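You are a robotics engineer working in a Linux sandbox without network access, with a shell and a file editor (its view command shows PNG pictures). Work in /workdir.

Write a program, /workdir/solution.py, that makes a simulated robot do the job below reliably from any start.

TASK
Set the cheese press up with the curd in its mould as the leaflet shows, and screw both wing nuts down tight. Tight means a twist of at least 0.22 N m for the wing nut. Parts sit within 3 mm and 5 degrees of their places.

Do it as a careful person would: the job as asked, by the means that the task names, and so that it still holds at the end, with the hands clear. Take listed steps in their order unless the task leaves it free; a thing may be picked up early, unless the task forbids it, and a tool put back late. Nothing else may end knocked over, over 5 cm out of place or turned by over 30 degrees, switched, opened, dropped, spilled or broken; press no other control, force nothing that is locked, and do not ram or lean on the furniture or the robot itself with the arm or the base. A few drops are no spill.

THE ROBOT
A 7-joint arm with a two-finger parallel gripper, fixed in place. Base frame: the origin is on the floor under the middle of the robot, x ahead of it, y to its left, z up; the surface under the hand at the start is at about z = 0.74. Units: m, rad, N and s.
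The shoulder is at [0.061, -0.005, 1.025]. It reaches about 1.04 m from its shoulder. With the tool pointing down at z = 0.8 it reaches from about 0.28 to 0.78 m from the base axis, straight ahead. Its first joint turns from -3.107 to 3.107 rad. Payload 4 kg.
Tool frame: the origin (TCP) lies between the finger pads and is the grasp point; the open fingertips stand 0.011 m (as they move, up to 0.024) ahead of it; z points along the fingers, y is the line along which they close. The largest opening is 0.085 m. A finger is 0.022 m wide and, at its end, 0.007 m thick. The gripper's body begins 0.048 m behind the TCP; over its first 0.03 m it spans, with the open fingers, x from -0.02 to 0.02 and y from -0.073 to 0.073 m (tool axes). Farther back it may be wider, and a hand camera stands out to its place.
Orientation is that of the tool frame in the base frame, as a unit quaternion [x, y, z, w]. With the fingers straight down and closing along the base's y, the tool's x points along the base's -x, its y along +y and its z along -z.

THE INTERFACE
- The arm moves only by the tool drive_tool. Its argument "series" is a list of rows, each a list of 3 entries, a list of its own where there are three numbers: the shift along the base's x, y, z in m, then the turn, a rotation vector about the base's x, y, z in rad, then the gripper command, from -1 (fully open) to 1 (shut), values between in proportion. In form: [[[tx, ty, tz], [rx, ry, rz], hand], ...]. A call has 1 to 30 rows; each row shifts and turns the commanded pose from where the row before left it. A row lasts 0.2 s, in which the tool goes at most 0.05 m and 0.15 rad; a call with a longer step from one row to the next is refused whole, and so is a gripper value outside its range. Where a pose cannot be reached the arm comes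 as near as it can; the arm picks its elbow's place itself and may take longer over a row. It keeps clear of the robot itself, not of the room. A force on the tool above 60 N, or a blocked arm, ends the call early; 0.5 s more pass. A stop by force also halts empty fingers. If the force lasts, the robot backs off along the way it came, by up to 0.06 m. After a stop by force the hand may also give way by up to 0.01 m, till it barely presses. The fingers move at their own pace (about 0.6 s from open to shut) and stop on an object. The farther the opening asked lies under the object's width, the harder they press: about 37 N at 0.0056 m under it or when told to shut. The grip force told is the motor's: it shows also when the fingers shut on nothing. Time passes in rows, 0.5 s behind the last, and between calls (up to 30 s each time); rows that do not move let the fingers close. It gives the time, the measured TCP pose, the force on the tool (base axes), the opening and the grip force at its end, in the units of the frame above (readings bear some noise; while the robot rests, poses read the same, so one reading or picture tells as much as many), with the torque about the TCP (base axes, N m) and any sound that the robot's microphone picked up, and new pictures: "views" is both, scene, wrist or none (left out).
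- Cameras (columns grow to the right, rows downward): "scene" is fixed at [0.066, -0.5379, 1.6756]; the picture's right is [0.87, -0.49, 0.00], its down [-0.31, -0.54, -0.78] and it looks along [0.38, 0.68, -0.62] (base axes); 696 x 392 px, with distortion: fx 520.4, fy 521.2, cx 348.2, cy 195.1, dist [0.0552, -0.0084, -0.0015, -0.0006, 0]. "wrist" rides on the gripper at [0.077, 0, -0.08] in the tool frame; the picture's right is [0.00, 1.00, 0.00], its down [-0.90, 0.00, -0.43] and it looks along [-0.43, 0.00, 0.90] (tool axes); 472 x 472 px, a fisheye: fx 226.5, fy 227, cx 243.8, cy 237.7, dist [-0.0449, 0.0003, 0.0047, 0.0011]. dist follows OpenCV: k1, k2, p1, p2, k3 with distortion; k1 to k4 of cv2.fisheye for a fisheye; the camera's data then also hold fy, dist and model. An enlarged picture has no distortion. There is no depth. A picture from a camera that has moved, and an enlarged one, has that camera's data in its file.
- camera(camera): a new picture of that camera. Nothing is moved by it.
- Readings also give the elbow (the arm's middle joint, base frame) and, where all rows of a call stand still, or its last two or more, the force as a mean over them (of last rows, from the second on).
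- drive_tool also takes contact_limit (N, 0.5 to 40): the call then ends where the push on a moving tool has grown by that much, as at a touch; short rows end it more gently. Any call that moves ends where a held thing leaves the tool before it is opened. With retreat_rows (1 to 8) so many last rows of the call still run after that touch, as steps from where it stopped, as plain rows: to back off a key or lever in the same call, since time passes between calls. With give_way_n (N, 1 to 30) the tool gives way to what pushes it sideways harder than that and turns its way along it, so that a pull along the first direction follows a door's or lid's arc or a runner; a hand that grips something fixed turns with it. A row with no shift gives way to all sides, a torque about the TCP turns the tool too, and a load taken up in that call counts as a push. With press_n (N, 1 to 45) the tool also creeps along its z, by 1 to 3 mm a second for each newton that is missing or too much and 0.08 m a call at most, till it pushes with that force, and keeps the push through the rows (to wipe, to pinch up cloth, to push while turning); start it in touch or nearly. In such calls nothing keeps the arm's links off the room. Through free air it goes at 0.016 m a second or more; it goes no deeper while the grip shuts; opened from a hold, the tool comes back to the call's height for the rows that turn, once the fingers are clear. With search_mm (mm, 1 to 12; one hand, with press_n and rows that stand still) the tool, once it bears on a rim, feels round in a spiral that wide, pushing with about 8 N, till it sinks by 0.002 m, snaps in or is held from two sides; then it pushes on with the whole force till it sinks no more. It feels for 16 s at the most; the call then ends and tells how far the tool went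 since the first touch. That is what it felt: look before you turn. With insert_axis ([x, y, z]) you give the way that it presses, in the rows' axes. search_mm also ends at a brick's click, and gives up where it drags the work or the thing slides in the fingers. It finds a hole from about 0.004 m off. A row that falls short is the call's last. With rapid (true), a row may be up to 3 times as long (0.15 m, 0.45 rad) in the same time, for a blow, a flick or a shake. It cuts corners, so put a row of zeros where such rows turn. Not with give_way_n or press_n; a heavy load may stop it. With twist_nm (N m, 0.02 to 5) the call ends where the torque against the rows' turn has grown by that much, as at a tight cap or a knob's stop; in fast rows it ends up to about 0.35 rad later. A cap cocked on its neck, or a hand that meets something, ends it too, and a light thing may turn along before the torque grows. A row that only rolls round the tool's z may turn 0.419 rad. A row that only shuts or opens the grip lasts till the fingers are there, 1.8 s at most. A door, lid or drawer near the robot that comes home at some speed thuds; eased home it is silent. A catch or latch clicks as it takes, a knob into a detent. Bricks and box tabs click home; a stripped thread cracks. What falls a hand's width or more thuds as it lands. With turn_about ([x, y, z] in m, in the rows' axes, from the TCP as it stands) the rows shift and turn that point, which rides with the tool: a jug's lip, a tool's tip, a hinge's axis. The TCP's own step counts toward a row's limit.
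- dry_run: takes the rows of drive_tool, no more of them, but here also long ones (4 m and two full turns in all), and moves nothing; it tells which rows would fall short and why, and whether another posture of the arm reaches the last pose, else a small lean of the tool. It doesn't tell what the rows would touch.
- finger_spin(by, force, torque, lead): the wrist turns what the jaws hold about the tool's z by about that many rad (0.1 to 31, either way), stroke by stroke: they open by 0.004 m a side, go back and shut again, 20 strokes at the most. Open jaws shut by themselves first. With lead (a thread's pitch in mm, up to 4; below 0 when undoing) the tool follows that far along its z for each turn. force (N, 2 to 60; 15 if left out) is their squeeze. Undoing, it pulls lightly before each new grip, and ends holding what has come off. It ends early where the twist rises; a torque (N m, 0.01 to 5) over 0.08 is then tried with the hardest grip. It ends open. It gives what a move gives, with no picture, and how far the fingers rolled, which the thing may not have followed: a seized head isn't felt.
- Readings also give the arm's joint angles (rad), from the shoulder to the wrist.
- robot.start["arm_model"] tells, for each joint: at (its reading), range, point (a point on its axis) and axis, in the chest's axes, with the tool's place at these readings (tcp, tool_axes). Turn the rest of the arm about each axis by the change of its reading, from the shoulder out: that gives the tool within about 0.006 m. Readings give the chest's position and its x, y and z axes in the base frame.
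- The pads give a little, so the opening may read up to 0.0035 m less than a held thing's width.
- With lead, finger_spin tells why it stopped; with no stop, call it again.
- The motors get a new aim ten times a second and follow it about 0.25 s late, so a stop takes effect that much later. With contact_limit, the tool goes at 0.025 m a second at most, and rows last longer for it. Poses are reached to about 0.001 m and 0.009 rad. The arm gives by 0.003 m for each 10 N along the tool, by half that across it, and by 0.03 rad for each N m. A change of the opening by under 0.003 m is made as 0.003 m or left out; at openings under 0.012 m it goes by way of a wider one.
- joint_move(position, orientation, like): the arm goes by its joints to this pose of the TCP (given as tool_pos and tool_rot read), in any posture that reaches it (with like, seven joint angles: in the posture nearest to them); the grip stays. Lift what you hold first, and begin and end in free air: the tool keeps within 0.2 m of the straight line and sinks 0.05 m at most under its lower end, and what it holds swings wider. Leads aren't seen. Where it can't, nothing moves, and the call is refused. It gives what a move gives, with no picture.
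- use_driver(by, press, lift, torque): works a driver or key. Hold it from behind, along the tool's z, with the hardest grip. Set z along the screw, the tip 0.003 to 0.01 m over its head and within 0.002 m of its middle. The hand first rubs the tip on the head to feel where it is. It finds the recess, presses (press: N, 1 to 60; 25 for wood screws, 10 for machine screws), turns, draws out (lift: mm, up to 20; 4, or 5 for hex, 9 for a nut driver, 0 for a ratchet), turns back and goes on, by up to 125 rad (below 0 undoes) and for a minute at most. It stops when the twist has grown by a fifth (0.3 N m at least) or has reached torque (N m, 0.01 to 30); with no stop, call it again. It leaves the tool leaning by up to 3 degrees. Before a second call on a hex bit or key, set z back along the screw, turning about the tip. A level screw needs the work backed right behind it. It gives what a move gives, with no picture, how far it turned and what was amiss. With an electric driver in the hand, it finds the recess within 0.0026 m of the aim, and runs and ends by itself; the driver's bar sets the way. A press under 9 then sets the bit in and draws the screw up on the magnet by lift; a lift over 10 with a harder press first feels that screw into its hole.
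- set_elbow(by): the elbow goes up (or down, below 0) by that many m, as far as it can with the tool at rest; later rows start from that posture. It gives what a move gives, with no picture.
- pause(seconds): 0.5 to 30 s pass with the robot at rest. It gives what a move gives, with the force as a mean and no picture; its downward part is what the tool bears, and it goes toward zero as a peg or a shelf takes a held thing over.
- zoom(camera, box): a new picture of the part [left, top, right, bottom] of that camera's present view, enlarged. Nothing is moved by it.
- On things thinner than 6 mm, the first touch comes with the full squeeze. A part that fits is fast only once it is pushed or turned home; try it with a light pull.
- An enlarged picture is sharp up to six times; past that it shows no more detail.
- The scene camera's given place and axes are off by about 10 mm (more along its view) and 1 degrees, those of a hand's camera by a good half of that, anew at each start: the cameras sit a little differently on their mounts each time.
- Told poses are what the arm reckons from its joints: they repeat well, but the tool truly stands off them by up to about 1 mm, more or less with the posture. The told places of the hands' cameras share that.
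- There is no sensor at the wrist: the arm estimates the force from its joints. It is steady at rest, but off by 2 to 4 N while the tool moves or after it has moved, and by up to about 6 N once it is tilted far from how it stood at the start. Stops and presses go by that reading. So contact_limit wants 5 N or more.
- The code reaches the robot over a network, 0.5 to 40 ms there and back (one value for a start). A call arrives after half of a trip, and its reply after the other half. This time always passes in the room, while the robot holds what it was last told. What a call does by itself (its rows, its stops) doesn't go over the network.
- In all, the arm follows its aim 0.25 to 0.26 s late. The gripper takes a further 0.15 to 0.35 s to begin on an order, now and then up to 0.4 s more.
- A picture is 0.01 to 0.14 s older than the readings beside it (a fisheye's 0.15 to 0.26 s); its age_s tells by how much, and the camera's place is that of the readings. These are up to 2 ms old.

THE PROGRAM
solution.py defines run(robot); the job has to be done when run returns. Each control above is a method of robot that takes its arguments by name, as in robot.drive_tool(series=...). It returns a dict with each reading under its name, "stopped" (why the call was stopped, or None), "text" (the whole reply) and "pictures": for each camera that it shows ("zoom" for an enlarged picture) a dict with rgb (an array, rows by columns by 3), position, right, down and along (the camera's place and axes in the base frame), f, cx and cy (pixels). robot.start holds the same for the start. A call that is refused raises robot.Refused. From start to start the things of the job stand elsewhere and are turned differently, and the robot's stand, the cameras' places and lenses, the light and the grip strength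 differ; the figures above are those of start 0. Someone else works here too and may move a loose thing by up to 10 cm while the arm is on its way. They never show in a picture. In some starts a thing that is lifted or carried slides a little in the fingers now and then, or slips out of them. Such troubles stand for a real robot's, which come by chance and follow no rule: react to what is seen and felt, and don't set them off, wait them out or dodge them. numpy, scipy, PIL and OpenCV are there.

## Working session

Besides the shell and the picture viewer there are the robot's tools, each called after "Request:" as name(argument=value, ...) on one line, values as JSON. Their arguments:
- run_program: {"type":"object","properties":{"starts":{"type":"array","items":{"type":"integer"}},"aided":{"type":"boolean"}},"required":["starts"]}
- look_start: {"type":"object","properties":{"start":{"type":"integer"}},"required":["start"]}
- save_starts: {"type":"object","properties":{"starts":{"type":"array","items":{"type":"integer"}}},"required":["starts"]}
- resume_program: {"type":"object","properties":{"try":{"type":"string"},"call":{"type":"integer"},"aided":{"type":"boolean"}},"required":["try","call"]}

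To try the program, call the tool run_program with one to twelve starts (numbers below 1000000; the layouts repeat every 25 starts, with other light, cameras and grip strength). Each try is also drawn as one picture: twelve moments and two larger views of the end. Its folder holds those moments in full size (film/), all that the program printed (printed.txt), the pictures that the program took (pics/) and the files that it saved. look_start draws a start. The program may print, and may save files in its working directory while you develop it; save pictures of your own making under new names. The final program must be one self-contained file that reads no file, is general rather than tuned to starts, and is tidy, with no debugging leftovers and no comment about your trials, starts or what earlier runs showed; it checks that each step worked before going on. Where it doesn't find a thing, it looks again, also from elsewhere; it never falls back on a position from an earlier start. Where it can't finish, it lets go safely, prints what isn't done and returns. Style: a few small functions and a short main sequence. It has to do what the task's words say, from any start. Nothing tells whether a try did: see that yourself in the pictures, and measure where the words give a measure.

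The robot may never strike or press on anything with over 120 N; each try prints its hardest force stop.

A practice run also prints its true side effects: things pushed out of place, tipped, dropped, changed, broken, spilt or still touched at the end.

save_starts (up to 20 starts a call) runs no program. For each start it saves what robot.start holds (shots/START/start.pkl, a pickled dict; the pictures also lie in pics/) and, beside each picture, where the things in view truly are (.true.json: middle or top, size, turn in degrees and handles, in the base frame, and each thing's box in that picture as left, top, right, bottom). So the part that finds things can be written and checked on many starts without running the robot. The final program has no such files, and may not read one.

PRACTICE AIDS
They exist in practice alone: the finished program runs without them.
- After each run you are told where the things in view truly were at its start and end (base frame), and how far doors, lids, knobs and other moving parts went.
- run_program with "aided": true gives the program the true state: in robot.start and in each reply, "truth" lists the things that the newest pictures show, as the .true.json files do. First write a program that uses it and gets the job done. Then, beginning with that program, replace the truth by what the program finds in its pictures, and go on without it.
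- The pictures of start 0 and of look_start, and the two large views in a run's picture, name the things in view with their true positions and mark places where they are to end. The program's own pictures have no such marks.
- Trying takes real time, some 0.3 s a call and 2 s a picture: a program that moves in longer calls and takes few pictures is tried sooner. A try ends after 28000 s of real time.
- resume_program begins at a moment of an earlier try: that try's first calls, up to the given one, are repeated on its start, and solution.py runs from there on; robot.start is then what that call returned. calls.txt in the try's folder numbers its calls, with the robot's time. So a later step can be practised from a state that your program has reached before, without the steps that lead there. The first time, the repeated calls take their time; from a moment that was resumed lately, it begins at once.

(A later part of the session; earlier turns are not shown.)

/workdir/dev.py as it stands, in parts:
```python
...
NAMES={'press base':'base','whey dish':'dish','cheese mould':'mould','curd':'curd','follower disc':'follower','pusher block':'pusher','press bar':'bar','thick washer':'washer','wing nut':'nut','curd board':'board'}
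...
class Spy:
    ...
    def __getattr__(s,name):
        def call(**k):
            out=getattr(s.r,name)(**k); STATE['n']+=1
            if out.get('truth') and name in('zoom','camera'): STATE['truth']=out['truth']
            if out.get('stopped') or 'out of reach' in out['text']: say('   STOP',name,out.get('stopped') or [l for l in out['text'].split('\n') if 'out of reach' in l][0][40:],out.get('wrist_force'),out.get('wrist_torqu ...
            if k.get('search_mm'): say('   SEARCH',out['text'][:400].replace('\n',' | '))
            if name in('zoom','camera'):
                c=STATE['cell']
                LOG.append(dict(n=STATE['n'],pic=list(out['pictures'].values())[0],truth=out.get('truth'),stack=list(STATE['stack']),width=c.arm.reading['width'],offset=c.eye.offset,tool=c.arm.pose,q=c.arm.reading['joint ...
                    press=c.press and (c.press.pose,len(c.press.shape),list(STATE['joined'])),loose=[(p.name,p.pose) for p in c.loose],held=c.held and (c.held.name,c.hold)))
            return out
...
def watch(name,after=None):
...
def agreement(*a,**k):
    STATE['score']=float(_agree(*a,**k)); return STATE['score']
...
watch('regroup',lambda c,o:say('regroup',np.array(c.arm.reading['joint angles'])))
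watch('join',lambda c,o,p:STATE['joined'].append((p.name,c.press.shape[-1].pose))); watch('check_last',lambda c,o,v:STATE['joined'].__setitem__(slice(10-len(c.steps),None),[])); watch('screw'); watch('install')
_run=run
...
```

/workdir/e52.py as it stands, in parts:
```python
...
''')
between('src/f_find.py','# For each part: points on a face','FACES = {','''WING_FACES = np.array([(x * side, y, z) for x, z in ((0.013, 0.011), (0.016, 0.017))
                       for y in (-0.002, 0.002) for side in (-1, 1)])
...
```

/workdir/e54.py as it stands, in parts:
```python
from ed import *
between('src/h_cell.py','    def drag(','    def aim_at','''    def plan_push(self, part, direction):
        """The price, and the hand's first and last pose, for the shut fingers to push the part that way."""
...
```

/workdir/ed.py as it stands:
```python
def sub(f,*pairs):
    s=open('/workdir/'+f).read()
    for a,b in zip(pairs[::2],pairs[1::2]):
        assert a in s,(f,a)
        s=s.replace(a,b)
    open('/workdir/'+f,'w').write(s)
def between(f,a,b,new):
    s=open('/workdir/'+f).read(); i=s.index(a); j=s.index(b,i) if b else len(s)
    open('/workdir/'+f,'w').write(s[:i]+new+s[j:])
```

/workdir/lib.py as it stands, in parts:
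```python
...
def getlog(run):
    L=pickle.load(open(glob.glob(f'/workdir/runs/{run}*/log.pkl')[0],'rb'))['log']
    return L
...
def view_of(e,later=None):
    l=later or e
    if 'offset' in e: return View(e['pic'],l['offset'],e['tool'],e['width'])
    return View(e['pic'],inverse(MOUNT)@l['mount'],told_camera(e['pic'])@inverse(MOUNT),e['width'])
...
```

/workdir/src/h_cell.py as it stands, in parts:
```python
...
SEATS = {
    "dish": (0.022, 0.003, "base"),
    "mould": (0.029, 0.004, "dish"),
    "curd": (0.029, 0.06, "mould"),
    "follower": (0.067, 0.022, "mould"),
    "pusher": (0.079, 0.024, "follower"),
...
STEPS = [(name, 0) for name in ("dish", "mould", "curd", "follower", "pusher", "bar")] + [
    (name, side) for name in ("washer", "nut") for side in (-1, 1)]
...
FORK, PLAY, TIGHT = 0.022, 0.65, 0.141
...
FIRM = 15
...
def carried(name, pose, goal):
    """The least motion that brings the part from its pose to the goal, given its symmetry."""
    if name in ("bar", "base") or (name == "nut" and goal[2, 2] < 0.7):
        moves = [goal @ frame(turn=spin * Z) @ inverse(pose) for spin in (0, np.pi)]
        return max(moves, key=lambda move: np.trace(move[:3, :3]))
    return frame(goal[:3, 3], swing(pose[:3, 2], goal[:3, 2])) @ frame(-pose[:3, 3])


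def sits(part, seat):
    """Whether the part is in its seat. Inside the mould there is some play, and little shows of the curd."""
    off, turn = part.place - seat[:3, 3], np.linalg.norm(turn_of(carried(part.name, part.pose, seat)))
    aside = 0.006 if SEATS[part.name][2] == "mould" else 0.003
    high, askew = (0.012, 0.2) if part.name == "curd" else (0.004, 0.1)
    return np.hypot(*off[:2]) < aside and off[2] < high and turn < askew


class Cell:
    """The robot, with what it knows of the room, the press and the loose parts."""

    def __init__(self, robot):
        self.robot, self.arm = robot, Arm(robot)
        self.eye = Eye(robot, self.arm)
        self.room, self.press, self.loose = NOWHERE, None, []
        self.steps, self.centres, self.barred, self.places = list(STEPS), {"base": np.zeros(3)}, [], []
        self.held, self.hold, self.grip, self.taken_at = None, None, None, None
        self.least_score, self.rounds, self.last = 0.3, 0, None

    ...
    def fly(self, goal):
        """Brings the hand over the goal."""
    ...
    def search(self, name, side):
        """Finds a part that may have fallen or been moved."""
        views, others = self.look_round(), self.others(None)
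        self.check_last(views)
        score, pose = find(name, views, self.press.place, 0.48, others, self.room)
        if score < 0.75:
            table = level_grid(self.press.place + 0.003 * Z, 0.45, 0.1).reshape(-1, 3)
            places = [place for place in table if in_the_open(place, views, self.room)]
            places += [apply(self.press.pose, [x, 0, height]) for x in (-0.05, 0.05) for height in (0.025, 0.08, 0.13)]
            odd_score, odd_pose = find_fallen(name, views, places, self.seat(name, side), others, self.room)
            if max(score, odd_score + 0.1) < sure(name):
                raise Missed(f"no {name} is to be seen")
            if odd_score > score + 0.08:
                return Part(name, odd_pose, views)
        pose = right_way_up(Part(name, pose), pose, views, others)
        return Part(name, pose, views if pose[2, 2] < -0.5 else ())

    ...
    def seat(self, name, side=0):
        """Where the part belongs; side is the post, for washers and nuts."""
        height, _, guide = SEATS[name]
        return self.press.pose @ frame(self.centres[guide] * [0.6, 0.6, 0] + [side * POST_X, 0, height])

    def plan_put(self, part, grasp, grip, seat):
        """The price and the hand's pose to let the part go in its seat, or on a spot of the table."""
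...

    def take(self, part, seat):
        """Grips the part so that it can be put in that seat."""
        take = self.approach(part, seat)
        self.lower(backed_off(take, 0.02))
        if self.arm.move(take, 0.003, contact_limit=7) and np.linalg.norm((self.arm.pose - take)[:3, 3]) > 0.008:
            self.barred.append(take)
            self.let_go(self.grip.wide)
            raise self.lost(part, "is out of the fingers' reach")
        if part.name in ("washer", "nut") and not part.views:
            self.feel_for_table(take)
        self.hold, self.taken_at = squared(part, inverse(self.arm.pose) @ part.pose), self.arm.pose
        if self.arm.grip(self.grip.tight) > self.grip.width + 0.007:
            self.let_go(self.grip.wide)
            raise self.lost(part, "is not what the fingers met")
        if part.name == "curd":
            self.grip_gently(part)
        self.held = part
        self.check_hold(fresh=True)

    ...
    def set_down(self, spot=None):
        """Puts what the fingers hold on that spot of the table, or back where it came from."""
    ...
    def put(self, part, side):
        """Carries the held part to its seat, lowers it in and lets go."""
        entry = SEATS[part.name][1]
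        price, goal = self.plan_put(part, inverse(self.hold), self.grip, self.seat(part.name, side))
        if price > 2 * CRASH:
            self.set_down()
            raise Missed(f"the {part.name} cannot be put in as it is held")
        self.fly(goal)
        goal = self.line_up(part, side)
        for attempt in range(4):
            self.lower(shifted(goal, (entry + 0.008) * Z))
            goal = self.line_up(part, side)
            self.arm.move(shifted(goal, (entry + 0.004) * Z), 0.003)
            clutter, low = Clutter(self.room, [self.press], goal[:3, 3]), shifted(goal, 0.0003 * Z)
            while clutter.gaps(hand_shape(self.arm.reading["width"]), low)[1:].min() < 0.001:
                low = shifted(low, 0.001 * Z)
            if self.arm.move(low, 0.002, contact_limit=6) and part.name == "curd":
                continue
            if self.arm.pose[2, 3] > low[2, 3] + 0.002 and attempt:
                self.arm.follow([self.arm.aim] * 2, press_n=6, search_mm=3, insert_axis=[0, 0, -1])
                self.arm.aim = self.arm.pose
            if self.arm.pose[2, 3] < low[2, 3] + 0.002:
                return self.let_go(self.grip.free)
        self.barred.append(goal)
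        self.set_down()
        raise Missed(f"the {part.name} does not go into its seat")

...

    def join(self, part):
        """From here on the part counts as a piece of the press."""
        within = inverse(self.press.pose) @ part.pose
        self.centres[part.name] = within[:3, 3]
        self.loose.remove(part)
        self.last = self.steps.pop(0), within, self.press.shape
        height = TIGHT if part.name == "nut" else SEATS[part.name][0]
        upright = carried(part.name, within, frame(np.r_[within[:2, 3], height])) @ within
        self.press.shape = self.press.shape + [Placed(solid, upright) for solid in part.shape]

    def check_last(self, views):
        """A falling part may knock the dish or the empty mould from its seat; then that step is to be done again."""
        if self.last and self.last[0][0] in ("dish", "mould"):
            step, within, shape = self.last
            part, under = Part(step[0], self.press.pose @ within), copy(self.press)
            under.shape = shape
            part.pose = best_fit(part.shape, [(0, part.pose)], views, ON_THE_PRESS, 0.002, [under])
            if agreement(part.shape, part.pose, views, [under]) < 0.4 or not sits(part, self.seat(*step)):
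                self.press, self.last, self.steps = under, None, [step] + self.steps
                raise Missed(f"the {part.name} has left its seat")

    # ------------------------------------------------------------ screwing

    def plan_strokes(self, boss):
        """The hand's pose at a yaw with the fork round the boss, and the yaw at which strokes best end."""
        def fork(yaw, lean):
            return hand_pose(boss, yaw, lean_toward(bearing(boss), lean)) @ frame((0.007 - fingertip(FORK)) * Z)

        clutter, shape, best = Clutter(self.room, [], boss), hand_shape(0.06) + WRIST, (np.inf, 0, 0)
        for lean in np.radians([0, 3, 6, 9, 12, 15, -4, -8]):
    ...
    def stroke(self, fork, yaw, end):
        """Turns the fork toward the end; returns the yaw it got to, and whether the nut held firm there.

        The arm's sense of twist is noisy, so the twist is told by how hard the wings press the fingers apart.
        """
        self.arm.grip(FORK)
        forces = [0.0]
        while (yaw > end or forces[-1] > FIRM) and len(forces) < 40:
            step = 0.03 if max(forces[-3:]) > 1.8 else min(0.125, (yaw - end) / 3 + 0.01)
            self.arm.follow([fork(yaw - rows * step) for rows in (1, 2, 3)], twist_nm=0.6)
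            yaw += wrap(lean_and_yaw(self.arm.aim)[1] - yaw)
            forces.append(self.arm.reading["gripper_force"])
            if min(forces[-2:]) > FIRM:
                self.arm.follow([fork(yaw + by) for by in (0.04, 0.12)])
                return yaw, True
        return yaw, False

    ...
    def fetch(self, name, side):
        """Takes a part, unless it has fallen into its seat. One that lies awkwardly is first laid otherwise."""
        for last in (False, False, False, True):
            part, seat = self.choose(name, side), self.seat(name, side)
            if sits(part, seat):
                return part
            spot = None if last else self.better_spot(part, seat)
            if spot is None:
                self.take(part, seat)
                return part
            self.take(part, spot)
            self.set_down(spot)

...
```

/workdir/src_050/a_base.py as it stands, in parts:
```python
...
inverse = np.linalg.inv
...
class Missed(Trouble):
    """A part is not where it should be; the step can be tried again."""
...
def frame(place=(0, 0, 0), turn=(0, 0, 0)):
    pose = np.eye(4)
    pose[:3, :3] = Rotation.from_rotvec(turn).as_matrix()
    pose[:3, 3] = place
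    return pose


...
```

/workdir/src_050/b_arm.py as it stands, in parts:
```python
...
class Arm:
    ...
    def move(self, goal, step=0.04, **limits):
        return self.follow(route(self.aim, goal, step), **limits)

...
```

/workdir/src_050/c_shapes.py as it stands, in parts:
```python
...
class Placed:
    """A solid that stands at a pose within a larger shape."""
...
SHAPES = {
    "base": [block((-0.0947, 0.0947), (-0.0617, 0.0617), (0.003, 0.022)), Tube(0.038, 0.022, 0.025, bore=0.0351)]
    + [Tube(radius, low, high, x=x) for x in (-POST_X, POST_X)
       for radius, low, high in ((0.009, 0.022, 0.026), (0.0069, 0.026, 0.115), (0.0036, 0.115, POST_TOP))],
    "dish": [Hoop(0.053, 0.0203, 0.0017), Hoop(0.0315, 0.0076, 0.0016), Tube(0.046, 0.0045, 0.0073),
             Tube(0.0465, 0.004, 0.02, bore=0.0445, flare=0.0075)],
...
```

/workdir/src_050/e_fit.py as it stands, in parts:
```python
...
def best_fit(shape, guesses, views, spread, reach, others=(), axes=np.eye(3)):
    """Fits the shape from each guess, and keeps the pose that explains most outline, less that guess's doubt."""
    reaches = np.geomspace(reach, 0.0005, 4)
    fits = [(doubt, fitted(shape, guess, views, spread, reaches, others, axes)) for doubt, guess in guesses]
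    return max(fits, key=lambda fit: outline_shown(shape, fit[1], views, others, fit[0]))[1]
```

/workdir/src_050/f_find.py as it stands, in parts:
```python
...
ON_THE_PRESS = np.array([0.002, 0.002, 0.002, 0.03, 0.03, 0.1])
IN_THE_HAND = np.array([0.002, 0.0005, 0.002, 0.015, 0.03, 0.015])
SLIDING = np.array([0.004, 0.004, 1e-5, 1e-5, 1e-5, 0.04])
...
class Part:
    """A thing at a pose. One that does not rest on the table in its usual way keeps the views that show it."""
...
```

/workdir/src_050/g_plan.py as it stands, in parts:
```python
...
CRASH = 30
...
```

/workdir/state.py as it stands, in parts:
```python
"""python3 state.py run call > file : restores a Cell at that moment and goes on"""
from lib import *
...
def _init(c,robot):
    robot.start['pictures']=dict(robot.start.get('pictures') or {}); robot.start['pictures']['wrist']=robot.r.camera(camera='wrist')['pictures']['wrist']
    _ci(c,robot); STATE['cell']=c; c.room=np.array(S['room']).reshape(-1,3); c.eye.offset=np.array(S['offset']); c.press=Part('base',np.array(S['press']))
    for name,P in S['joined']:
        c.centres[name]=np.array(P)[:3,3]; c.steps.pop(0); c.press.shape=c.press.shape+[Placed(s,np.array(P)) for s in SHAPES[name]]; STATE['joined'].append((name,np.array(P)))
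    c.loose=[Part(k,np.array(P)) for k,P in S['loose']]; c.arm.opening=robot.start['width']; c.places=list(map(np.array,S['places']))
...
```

```bash
cd /workdir && export OMP_NUM_THREADS=1; cat > e55.py <<'EOF'
from ed import *
between('src/h_cell.py','    def join(','    # ------------------------------------------------------------ screwing','''    def join(self, part):
        """From here on the part counts as a piece of the press."""
        within = inverse(self.press.pose) @ part.pose
        height = TIGHT if part.name == "nut" else SEATS[part.name][0]
        upright = carried(part.name, within, frame(np.r_[within[:2, 3], height])) @ within
        self.centres[part.name] = within[:3, 3]
        self.seated[part.name] = [Placed(solid, upright) for solid in part.shape]
        self.press.shape = self.press.shape + self.seated[part.name]
        self.loose.remove(part)
        self.steps.pop(0)

    def check_knocked(self, views):
        """A falling part may knock the mould, or the bare dish, from its seat; then that step is done again."""
        name = "mould" if {"mould", "curd"} & set(self.seated) else "dish"
        if name in self.seated and "bar" not in self.seated:
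            solids, rest = self.seated[name], copy(self.press)
            rest.shape = [solid for solid in self.press.shape if solid not in solids]
            pose = best_fit(SHAPES[name], [(0, rest.pose @ solids[0].pose)], views, KNOCKED, 0.004, [rest])
            if agreement(SHAPES[name], pose, views, [rest]) < 0.4 or not sits(Part(name, pose), self.seat(name)):
                self.press, self.steps = rest, [(name, 0)] + self.steps
                del self.seated[name]
                raise Missed(f"the {name} has left its seat")

''')
sub('src/h_cell.py','self.check_last(views)','self.check_knocked(views)',
'''        self.steps, self.centres, self.barred, self.places = list(STEPS), {"base": np.zeros(3)}, [], []
''','''        self.steps, self.seated, self.centres = list(STEPS), {}, {"base": np.zeros(3)}
''','self.least_score, self.rounds, self.last = 0.3, 0, None','self.barred, self.places, self.least_score, self.rounds = [], [], 0.3, 0',
'''class Cell:''','''def nearly_in(part, seat):
    """Whether this is the mould, only a little out of its seat; it is then not to be lifted off the curd."""
    return part.name == "mould" and np.linalg.norm(part.place - seat[:3, 3]) < 0.01


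class Cell:''',
'''        entry = SEATS[part.name][1]
        price, goal = self.plan_put(part, inverse(self.hold), self.grip, self.seat(part.name, side))
        if price > 2 * CRASH:
            self.set_down()
            raise Missed(f"the {part.name} cannot be put in as it is held")
        self.fly(goal)
''','''        entry, seat = SEATS[part.name][1], self.seat(part.name, side)
        price, goal = self.plan_put(part, inverse(self.hold), self.grip, seat)
        if price > 2 * CRASH:
            self.set_down()
            raise Missed(f"the {part.name} cannot be put in as it is held")
        if not nearly_in(part, seat):
            self.fly(goal)
''','spot = None if last else','spot = None if last or nearly_in(part, seat) else',
'''        if self.arm.move(take, 0.003, contact_limit=7) and np.linalg.norm((self.arm.pose - take)[:3, 3]) > 0.008:
''','''        if not (self.reach(take) or self.reach(take)):
''','''    def take(self, part, seat):''','''    def reach(self, take):
        """Brings the open fingers round the part; returns whether they got there. A stop may be a false one."""
        self.arm.move(take, 0.003, contact_limit=7)
        return np.linalg.norm((self.arm.pose - take)[:3, 3]) < 0.008

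    def take(self, part, seat):''',
'''            step = 0.03 if max(forces[-3:]) > 1.8 else min(0.125, (yaw - end) / 3 + 0.01)
''','''            step = 0.015 if forces[-1] > FIRM else 0.03 if max(forces[-3:]) > 1.8 else 0.125
            step = min(step, max(0.015, (yaw - end) / 3 + 0.01))
''')
sub('src/f_find.py','''IN_THE_HAND = ''','''KNOCKED = np.array([0.003, 0.003, 0.002, 0.08, 0.08, 0.1])
IN_THE_HAND = ''')
sub('dev.py',"watch('check_last',lambda c,o,v:STATE['joined'].__setitem__(slice(10-len(c.steps),None),[]))","watch('check_knocked')",
"STATE['joined'].append((p.name,c.press.shape[-1].pose))","STATE.__setitem__('joined',[j for j in STATE['joined'] if j[0]!=p.name or p.name in('nut','washer')]+[(p.name,c.press.shape[-1].pose)])",
"list(STATE['joined']))","[j for j in STATE['joined'] if j[0] in c.seated])")
sub('state.py',"c.press.shape=c.press.shape+[Placed(s,np.array(P)) for s in SHAPES[name]]","c.seated[name]=[Placed(s,np.array(P)) for s in SHAPES[name]]; c.press.shape=c.press.shape+c.seated[name]")
EOF
python3 e55.py; cat > t46.py <<'EOF'
from lib import *
for r in sorted(glob.glob('runs/04[3-6]*')+glob.glob('runs/051*'))[int(sys.argv[1])::2]:
    try: L=getlog(r[5:])
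    except Exception: continue
    S=[k for k,e in enumerate(L) if e['stack'][-1].startswith('search') and (k+1==len(L) or not L[k+1]['stack'][-1].startswith('search'))]
    for k in S[:7]:
        e=L[k]; J=dict(e['press'][2]); name='mould' if 'mould' in J else 'dish'
        if name not in J or 'bar' in J: continue
        V=[view_of(x) for x in L[k-6:k+1]]; P=L[min(k+1,len(L)-1)]['press'][0]; rest=Part('base',P); rest.shape=rest.shape+[Placed(s,W) for n,W in J.items() if n!=name for s in SHAPES[n]]
        pose=best_fit(SHAPES[name],[(0,P@J[name])],V,KNOCKED,.004,[rest]); seat=P@frame((J['dish'][:3,3]*[.6,.6,0] if name=='mould' else 0*Z)+SEATS[name][0]*Z)
        T=[t['tilt'] for x in L[k-6:k+1] for t in x['truth'] if NAMES.get(t['name'])==name][-1:]
        print(r[5:].replace('_start',':'),e['n'],name,len(J),'%.2f'%agreement(SHAPES[name],pose,V,[rest]),int(sits(Part(name,pose),seat)),'%.1f %.1f %.0f'%(np.hypot(*(pose-seat)[:2,3])*1e3,(pose-seat)[2,3]*1e3,np.degrees(np.arccos(pose[2,2]))),T,end=' | ',flush=True)
EOF
(python3 t46.py 0 > /tmp/a.txt &  python3 t46.py 1 > /tmp/b.txt; wait); cat /tmp/a.txt /tmp/b.txt
```

```text
043:81 276 mould 3 0.76 1 1.5 -0.6 1 [0] | 044:101 217 mould 2 0.79 1 0.4 -0.2 1 [0] | 044:101 373 mould 5 0.44 1 0.4 -0.7 0 [0] | 044:109 170 mould 2 0.80 1 0.7 -0.5 1 [0] | 044:109 257 mould 2 0.51 1 1.2 1.3 0 [0] | 044:109 372 mould 4 0.88 1 0.9 -1.0 0 [0] | 044:109 657 mould 5 0.81 1 1.0 -0.3 0 [0] | 045:102 177 mould 2 0.78 1 1.0 -0.4 1 [0] | 045:102 233 mould 2 0.82 1 0.9 -0.7 1 [0] | 045:102 290 mould 2 0.82 1 1.0 -0.6 1 [0] | 045:102 476 mould 5 0.80 1 0.5 -0.6 0 [0] | 045:102 518 mould 5 0.82 1 0.8 -0.6 1 [0] | 045:110 193 mould 2 0.83 1 0.8 -0.4 1 [0] | 045:110 251 mould 2 0.80 1 0.6 -0.5 0 [0] | 045:110 414 mould 5 0.83 1 0.5 -1.0 0 [0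] | 046:130 175 mould 2 0.79 1 1.4 0.2 1 [0] | 046:130 263 mould 3 0.85 1 1.3 -1.1 0 [0] | 051:125 172 dish 1 0.79 1 1.2 0.2 1 [0] | 051:125 217 dish 1 0.81 1 1.3 -0.2 1 [0] | 051:125 261 dish 1 0.82 1 1.2 0.3 1 [] | 051:125 399 mould 3 0.69 1 0.8 -0.5 1 [180] | 051:125 443 mould 3 0.69 1 1.1 2.6 2 [173] | 051:125 523 mould 4 0.74 1 1.1 1.9 2 [173] | 051:134 158 dish 1 0.83 1 0.8 -0.5 1 [0] | 051:134 207 dish 1 0.80 1 0.7 -0.6 1 [0] | 051:134 232 dish 1 0.82 1 0.8 0.2 2 [0] | 051:134 259 dish 1 0.82 1 0.7 -0.7 1 [0] | 051:134 284 dish 1 0.81 1 0.7 -0.5 1 [0] | 051:134 311 dish 1 0.81 1 0.8 -0.1 1 [0] | 043:77 119 dish 1 0.78 1 1.6 -0.3 1 [0] | 043:77 269 mould 4 0.88 1 0.9 -1.2 0 [0] | 043:77 310 mould 4 0.85 1 0.9 -0.9 0 [0] | 043:77 354 mould 4 0.87 1 0.7 -1.0 0 [0] | 043:77 396 mould 4 0.88 1 1.0 -1.2 0 [0] | 043:84 207 mould 3 0.78 1 1.0 0.0 1 [0] | 044:106 171 mould 2 0.75 1 1.4 1.1 1 [0] | 044:106 224 mould 2 0.75 1 1.3 0.2 1 [] | 044:106 343 mould 4 0.84 1 1.4 -1.3 0 [0] | 044:106 386 mould 4 0.84 1 1.1 -1.1 0 [0] | 044:106 426 mould 4 0.86 1 0.9 -1.0 1 [0] | 044:106 465 mould 4 0.84 1 1.6 -1.6 0 [0] | 044:106 507 mould 4 0.83 1 1.3 -1.4 0 [0] | 044:112 173 mould 2 0.16 0 3.3 0.8 3 [68] | 044:112 415 mould 2 0.10 0 3.2 -3.3 2 [68] | 045:108 176 mould 2 0.77 1 0.9 0.9 1 [0] | 045:108 337 mould 5 0.83 1 0.8 -0.7 0 [0] | 045:108 378 mould 5 0.81 1 0.8 -0.4 1 [0] | 045:112 180 mould 2 0.80 1 0.5 0.1 1 [0] | 045:112 238 mould 2 0.80 1 0.5 -0.2 1 [0] | 045:112 404 mould 5 0.81 1 0.5 0.2 1 [0] | 046:128 276 mould 4 0.86 1 1.5 -0.9 0 [0] | 046:128 321 mould 4 0.85 1 1.1 -0.9 0 [0] | 046:128 363 mould 4 0.87 1 1.4 -0.9 0 [0] | 046:128 405 mould 4 0.88 1 1.7 -1.0 0 [0] | 051:129 174 dish 1 0.82 1 1.3 -0.8 1 [0] | 051:129 215 dish 1 0.82 1 1.6 -0.5 1 [0] | 051:129 346 mould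 3 0.86 1 1.1 -1.2 0 [0] | 051:129 426 mould 4 0.90 1 0.9 -1.3 0 [0] | 051:136 195 dish 1 0.81 1 1.2 0.2 1 [0] | 051:136 238 dish 1 0.81 1 1.4 -0.1 2 [0] | 051:136 368 mould 3 0.88 1 1.2 -1.6 0 [180] | 051:136 417 mould 4 0.86 1 1.0 -1.7 2 [180] | 051:136 458 mould 4 0.85 1 2.1 -2.1 3 [180] | 051:136 498 mould 4 0.88 1 1.0 -1.4 0 [180] | 
```

```bash
cd /workdir && ls && wc -l src/*.py && awk 'length>120 {print FILENAME": "FNR}' src/*.py; cat mkf.sh mk.sh; cat src/a_base.py
```

```text
L.sh
__pycache__
cal0.npy
chaos.py
core0.py
data
dev.py
dims.py
dims2.py
dims3.py
e40.py
e41.py
e42.py
e43.py
e44.py
e45.py
e46.py
e47.py
e48.py
e49.py
e50.py
e51.py
e52.py
e53.py
e54.py
e55.py
ed.py
exp.py
fing.py
lay.py
lib.py
lst.py
mk.sh
mkc.sh
mkf.sh
mont.py
ov.py
ov2.py
pics
room.py
runs
rz.py
shots
show.py
slips.py
sol_next.py
solution.py
src
src_037
src_038
src_039b
src_043
src_045
src_050
start0
state.py
stats.py
t1.py
t10.py
t11.py
t12.py
t13.py
t14.py
t15.py
t16.py
t17.py
t18.py
t19.py
t2.py
t20.py
t21.py
t22.py
t23.py
t24.py
t25.py
t3.py
t30.py
t31.py
t32.py
t33.py
t34.py
t35.py
t36.py
t37.py
t38.py
t39.py
t4.py
t40.py
t41.py
t42.py
t43.py
t44.py
t45.py
t46.py
t5.py
t6.py
t7.py
t8.py
t9.py
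vis0.py
x.pkl
x_probe.py
x_state.py
  111 src/a_base.py
   94 src/b_arm.py
  154 src/c_shapes.py
   89 src/d_view.py
  118 src/e_fit.py
  393 src/f_find.py
  179 src/g_plan.py
  675 src/h_cell.py
 1813 total
#!/bin/sh
cd /workdir; cat src/[a-y]_*.py > solution.py; python3 -m py_compile solution.py
#!/bin/sh
cd /workdir; cat src/[a-y]_*.py dev.py $1 > solution.py; python3 -m py_compile solution.py
"""Sets the cheese press up as its leaflet shows and screws both wing nuts down tight.

The hand camera finds each part by laying a drawing of its shape on the edges in the pictures. Each part is
taken, measured in the fingers, lined up with the press, lowered in and looked at in its seat. A part that
has fallen or been moved is searched for again. The nuts are turned with the fingers as a fork.

Poses are 4 x 4 matrices in the base frame. A part's own frame has its origin under its middle
and its z along its axis. Units: m, rad, N.
"""
from collections import namedtuple
from copy import copy

import cv2
import numpy as np
from scipy import fft, ndimage
from scipy.spatial import ConvexHull
from scipy.spatial.distance import cdist
from scipy.spatial.transform import Rotation

TABLE = 0.74
SHOULDER = np.array([0.06, 0.0, 1.025])
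UPPER_ARM, FOREARM, HAND_LENGTH = 0.421, 0.314, 0.31
WIDEST = 0.085
X, Y, Z = np.eye(3)
ALL_ROUND = np.radians(np.arange(0, 360, 15))
NOWHERE = np.zeros((0, 3))
inverse = np.linalg.inv


class Trouble(Exception):
    """A step could not be done."""


class Missed(Trouble):
    """A part is not where it should be; the step can be tried again."""


# ---------------------------------------------------------------- geometry

def frame(place=(0, 0, 0), turn=(0, 0, 0)):
    pose = np.eye(4)
    pose[:3, :3] = Rotation.from_rotvec(turn).as_matrix()
    pose[:3, 3] = place
    return pose


def apply(pose, points):
    return np.asarray(points) @ pose[:3, :3].T + pose[:3, 3]


def shifted(pose, by):
    return frame(by) @ pose


def nudged(pose, changes, axes=np.eye(3)):
    """The pose after a shift and a turn about its own origin, both given in those axes."""
    return frame(pose[:3, 3] + axes @ changes[:3], axes @ changes[3:6]) @ frame(-pose[:3, 3]) @ pose


def turn_of(pose):
    return Rotation.from_matrix(pose[:3, :3]).as_rotvec()


def wrap(angle):
    return (angle + np.pi) % (2 * np.pi) - np.pi


def heading(angle):
    return np.array([np.cos(angle), np.sin(angle), 0.0])


def bearing(point):
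    """The direction in which the point lies from the shoulder."""
    return np.arctan2(point[1] - SHOULDER[1], point[0] - SHOULDER[0])


def swing(start, end):
    """The shortest turn that takes one direction to another."""
    axis = np.cross(start, end)
    size = np.linalg.norm(axis)
    return axis / max(size, 1e-9) * np.arctan2(size, np.dot(start, end))


def hand_pose(place, yaw, lean=(0, 0, 0)):
    """Fingers down with the camera toward yaw, then leant by a rotation vector."""
    return frame(place, lean) @ frame(turn=yaw * Z) @ frame(turn=np.pi * X)


def lean_toward(direction, angle):
    return np.cross(-Z, heading(direction)) * angle


def lean_and_yaw(pose):
    lean = swing(-Z, pose[:3, 2])
    side = frame(turn=-lean)[:3, :3] @ pose[:3, 0]
    return lean, np.arctan2(side[1], side[0])


def fingertip(opening):
    """How far the fingertips stand ahead of the TCP; the fingers swing on links."""
    return np.sqrt(0.0572 ** 2 - (opening / 2 - 0.006) ** 2) - 0.0329


def least(choices):
    """The choice whose first entry, its price, is lowest."""
    return min(choices, key=lambda choice: choice[0])


def ranked(matches):
    """The matches by their first entry, the score, from the best down."""
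    return sorted(matches, key=lambda match: -match[0])
```

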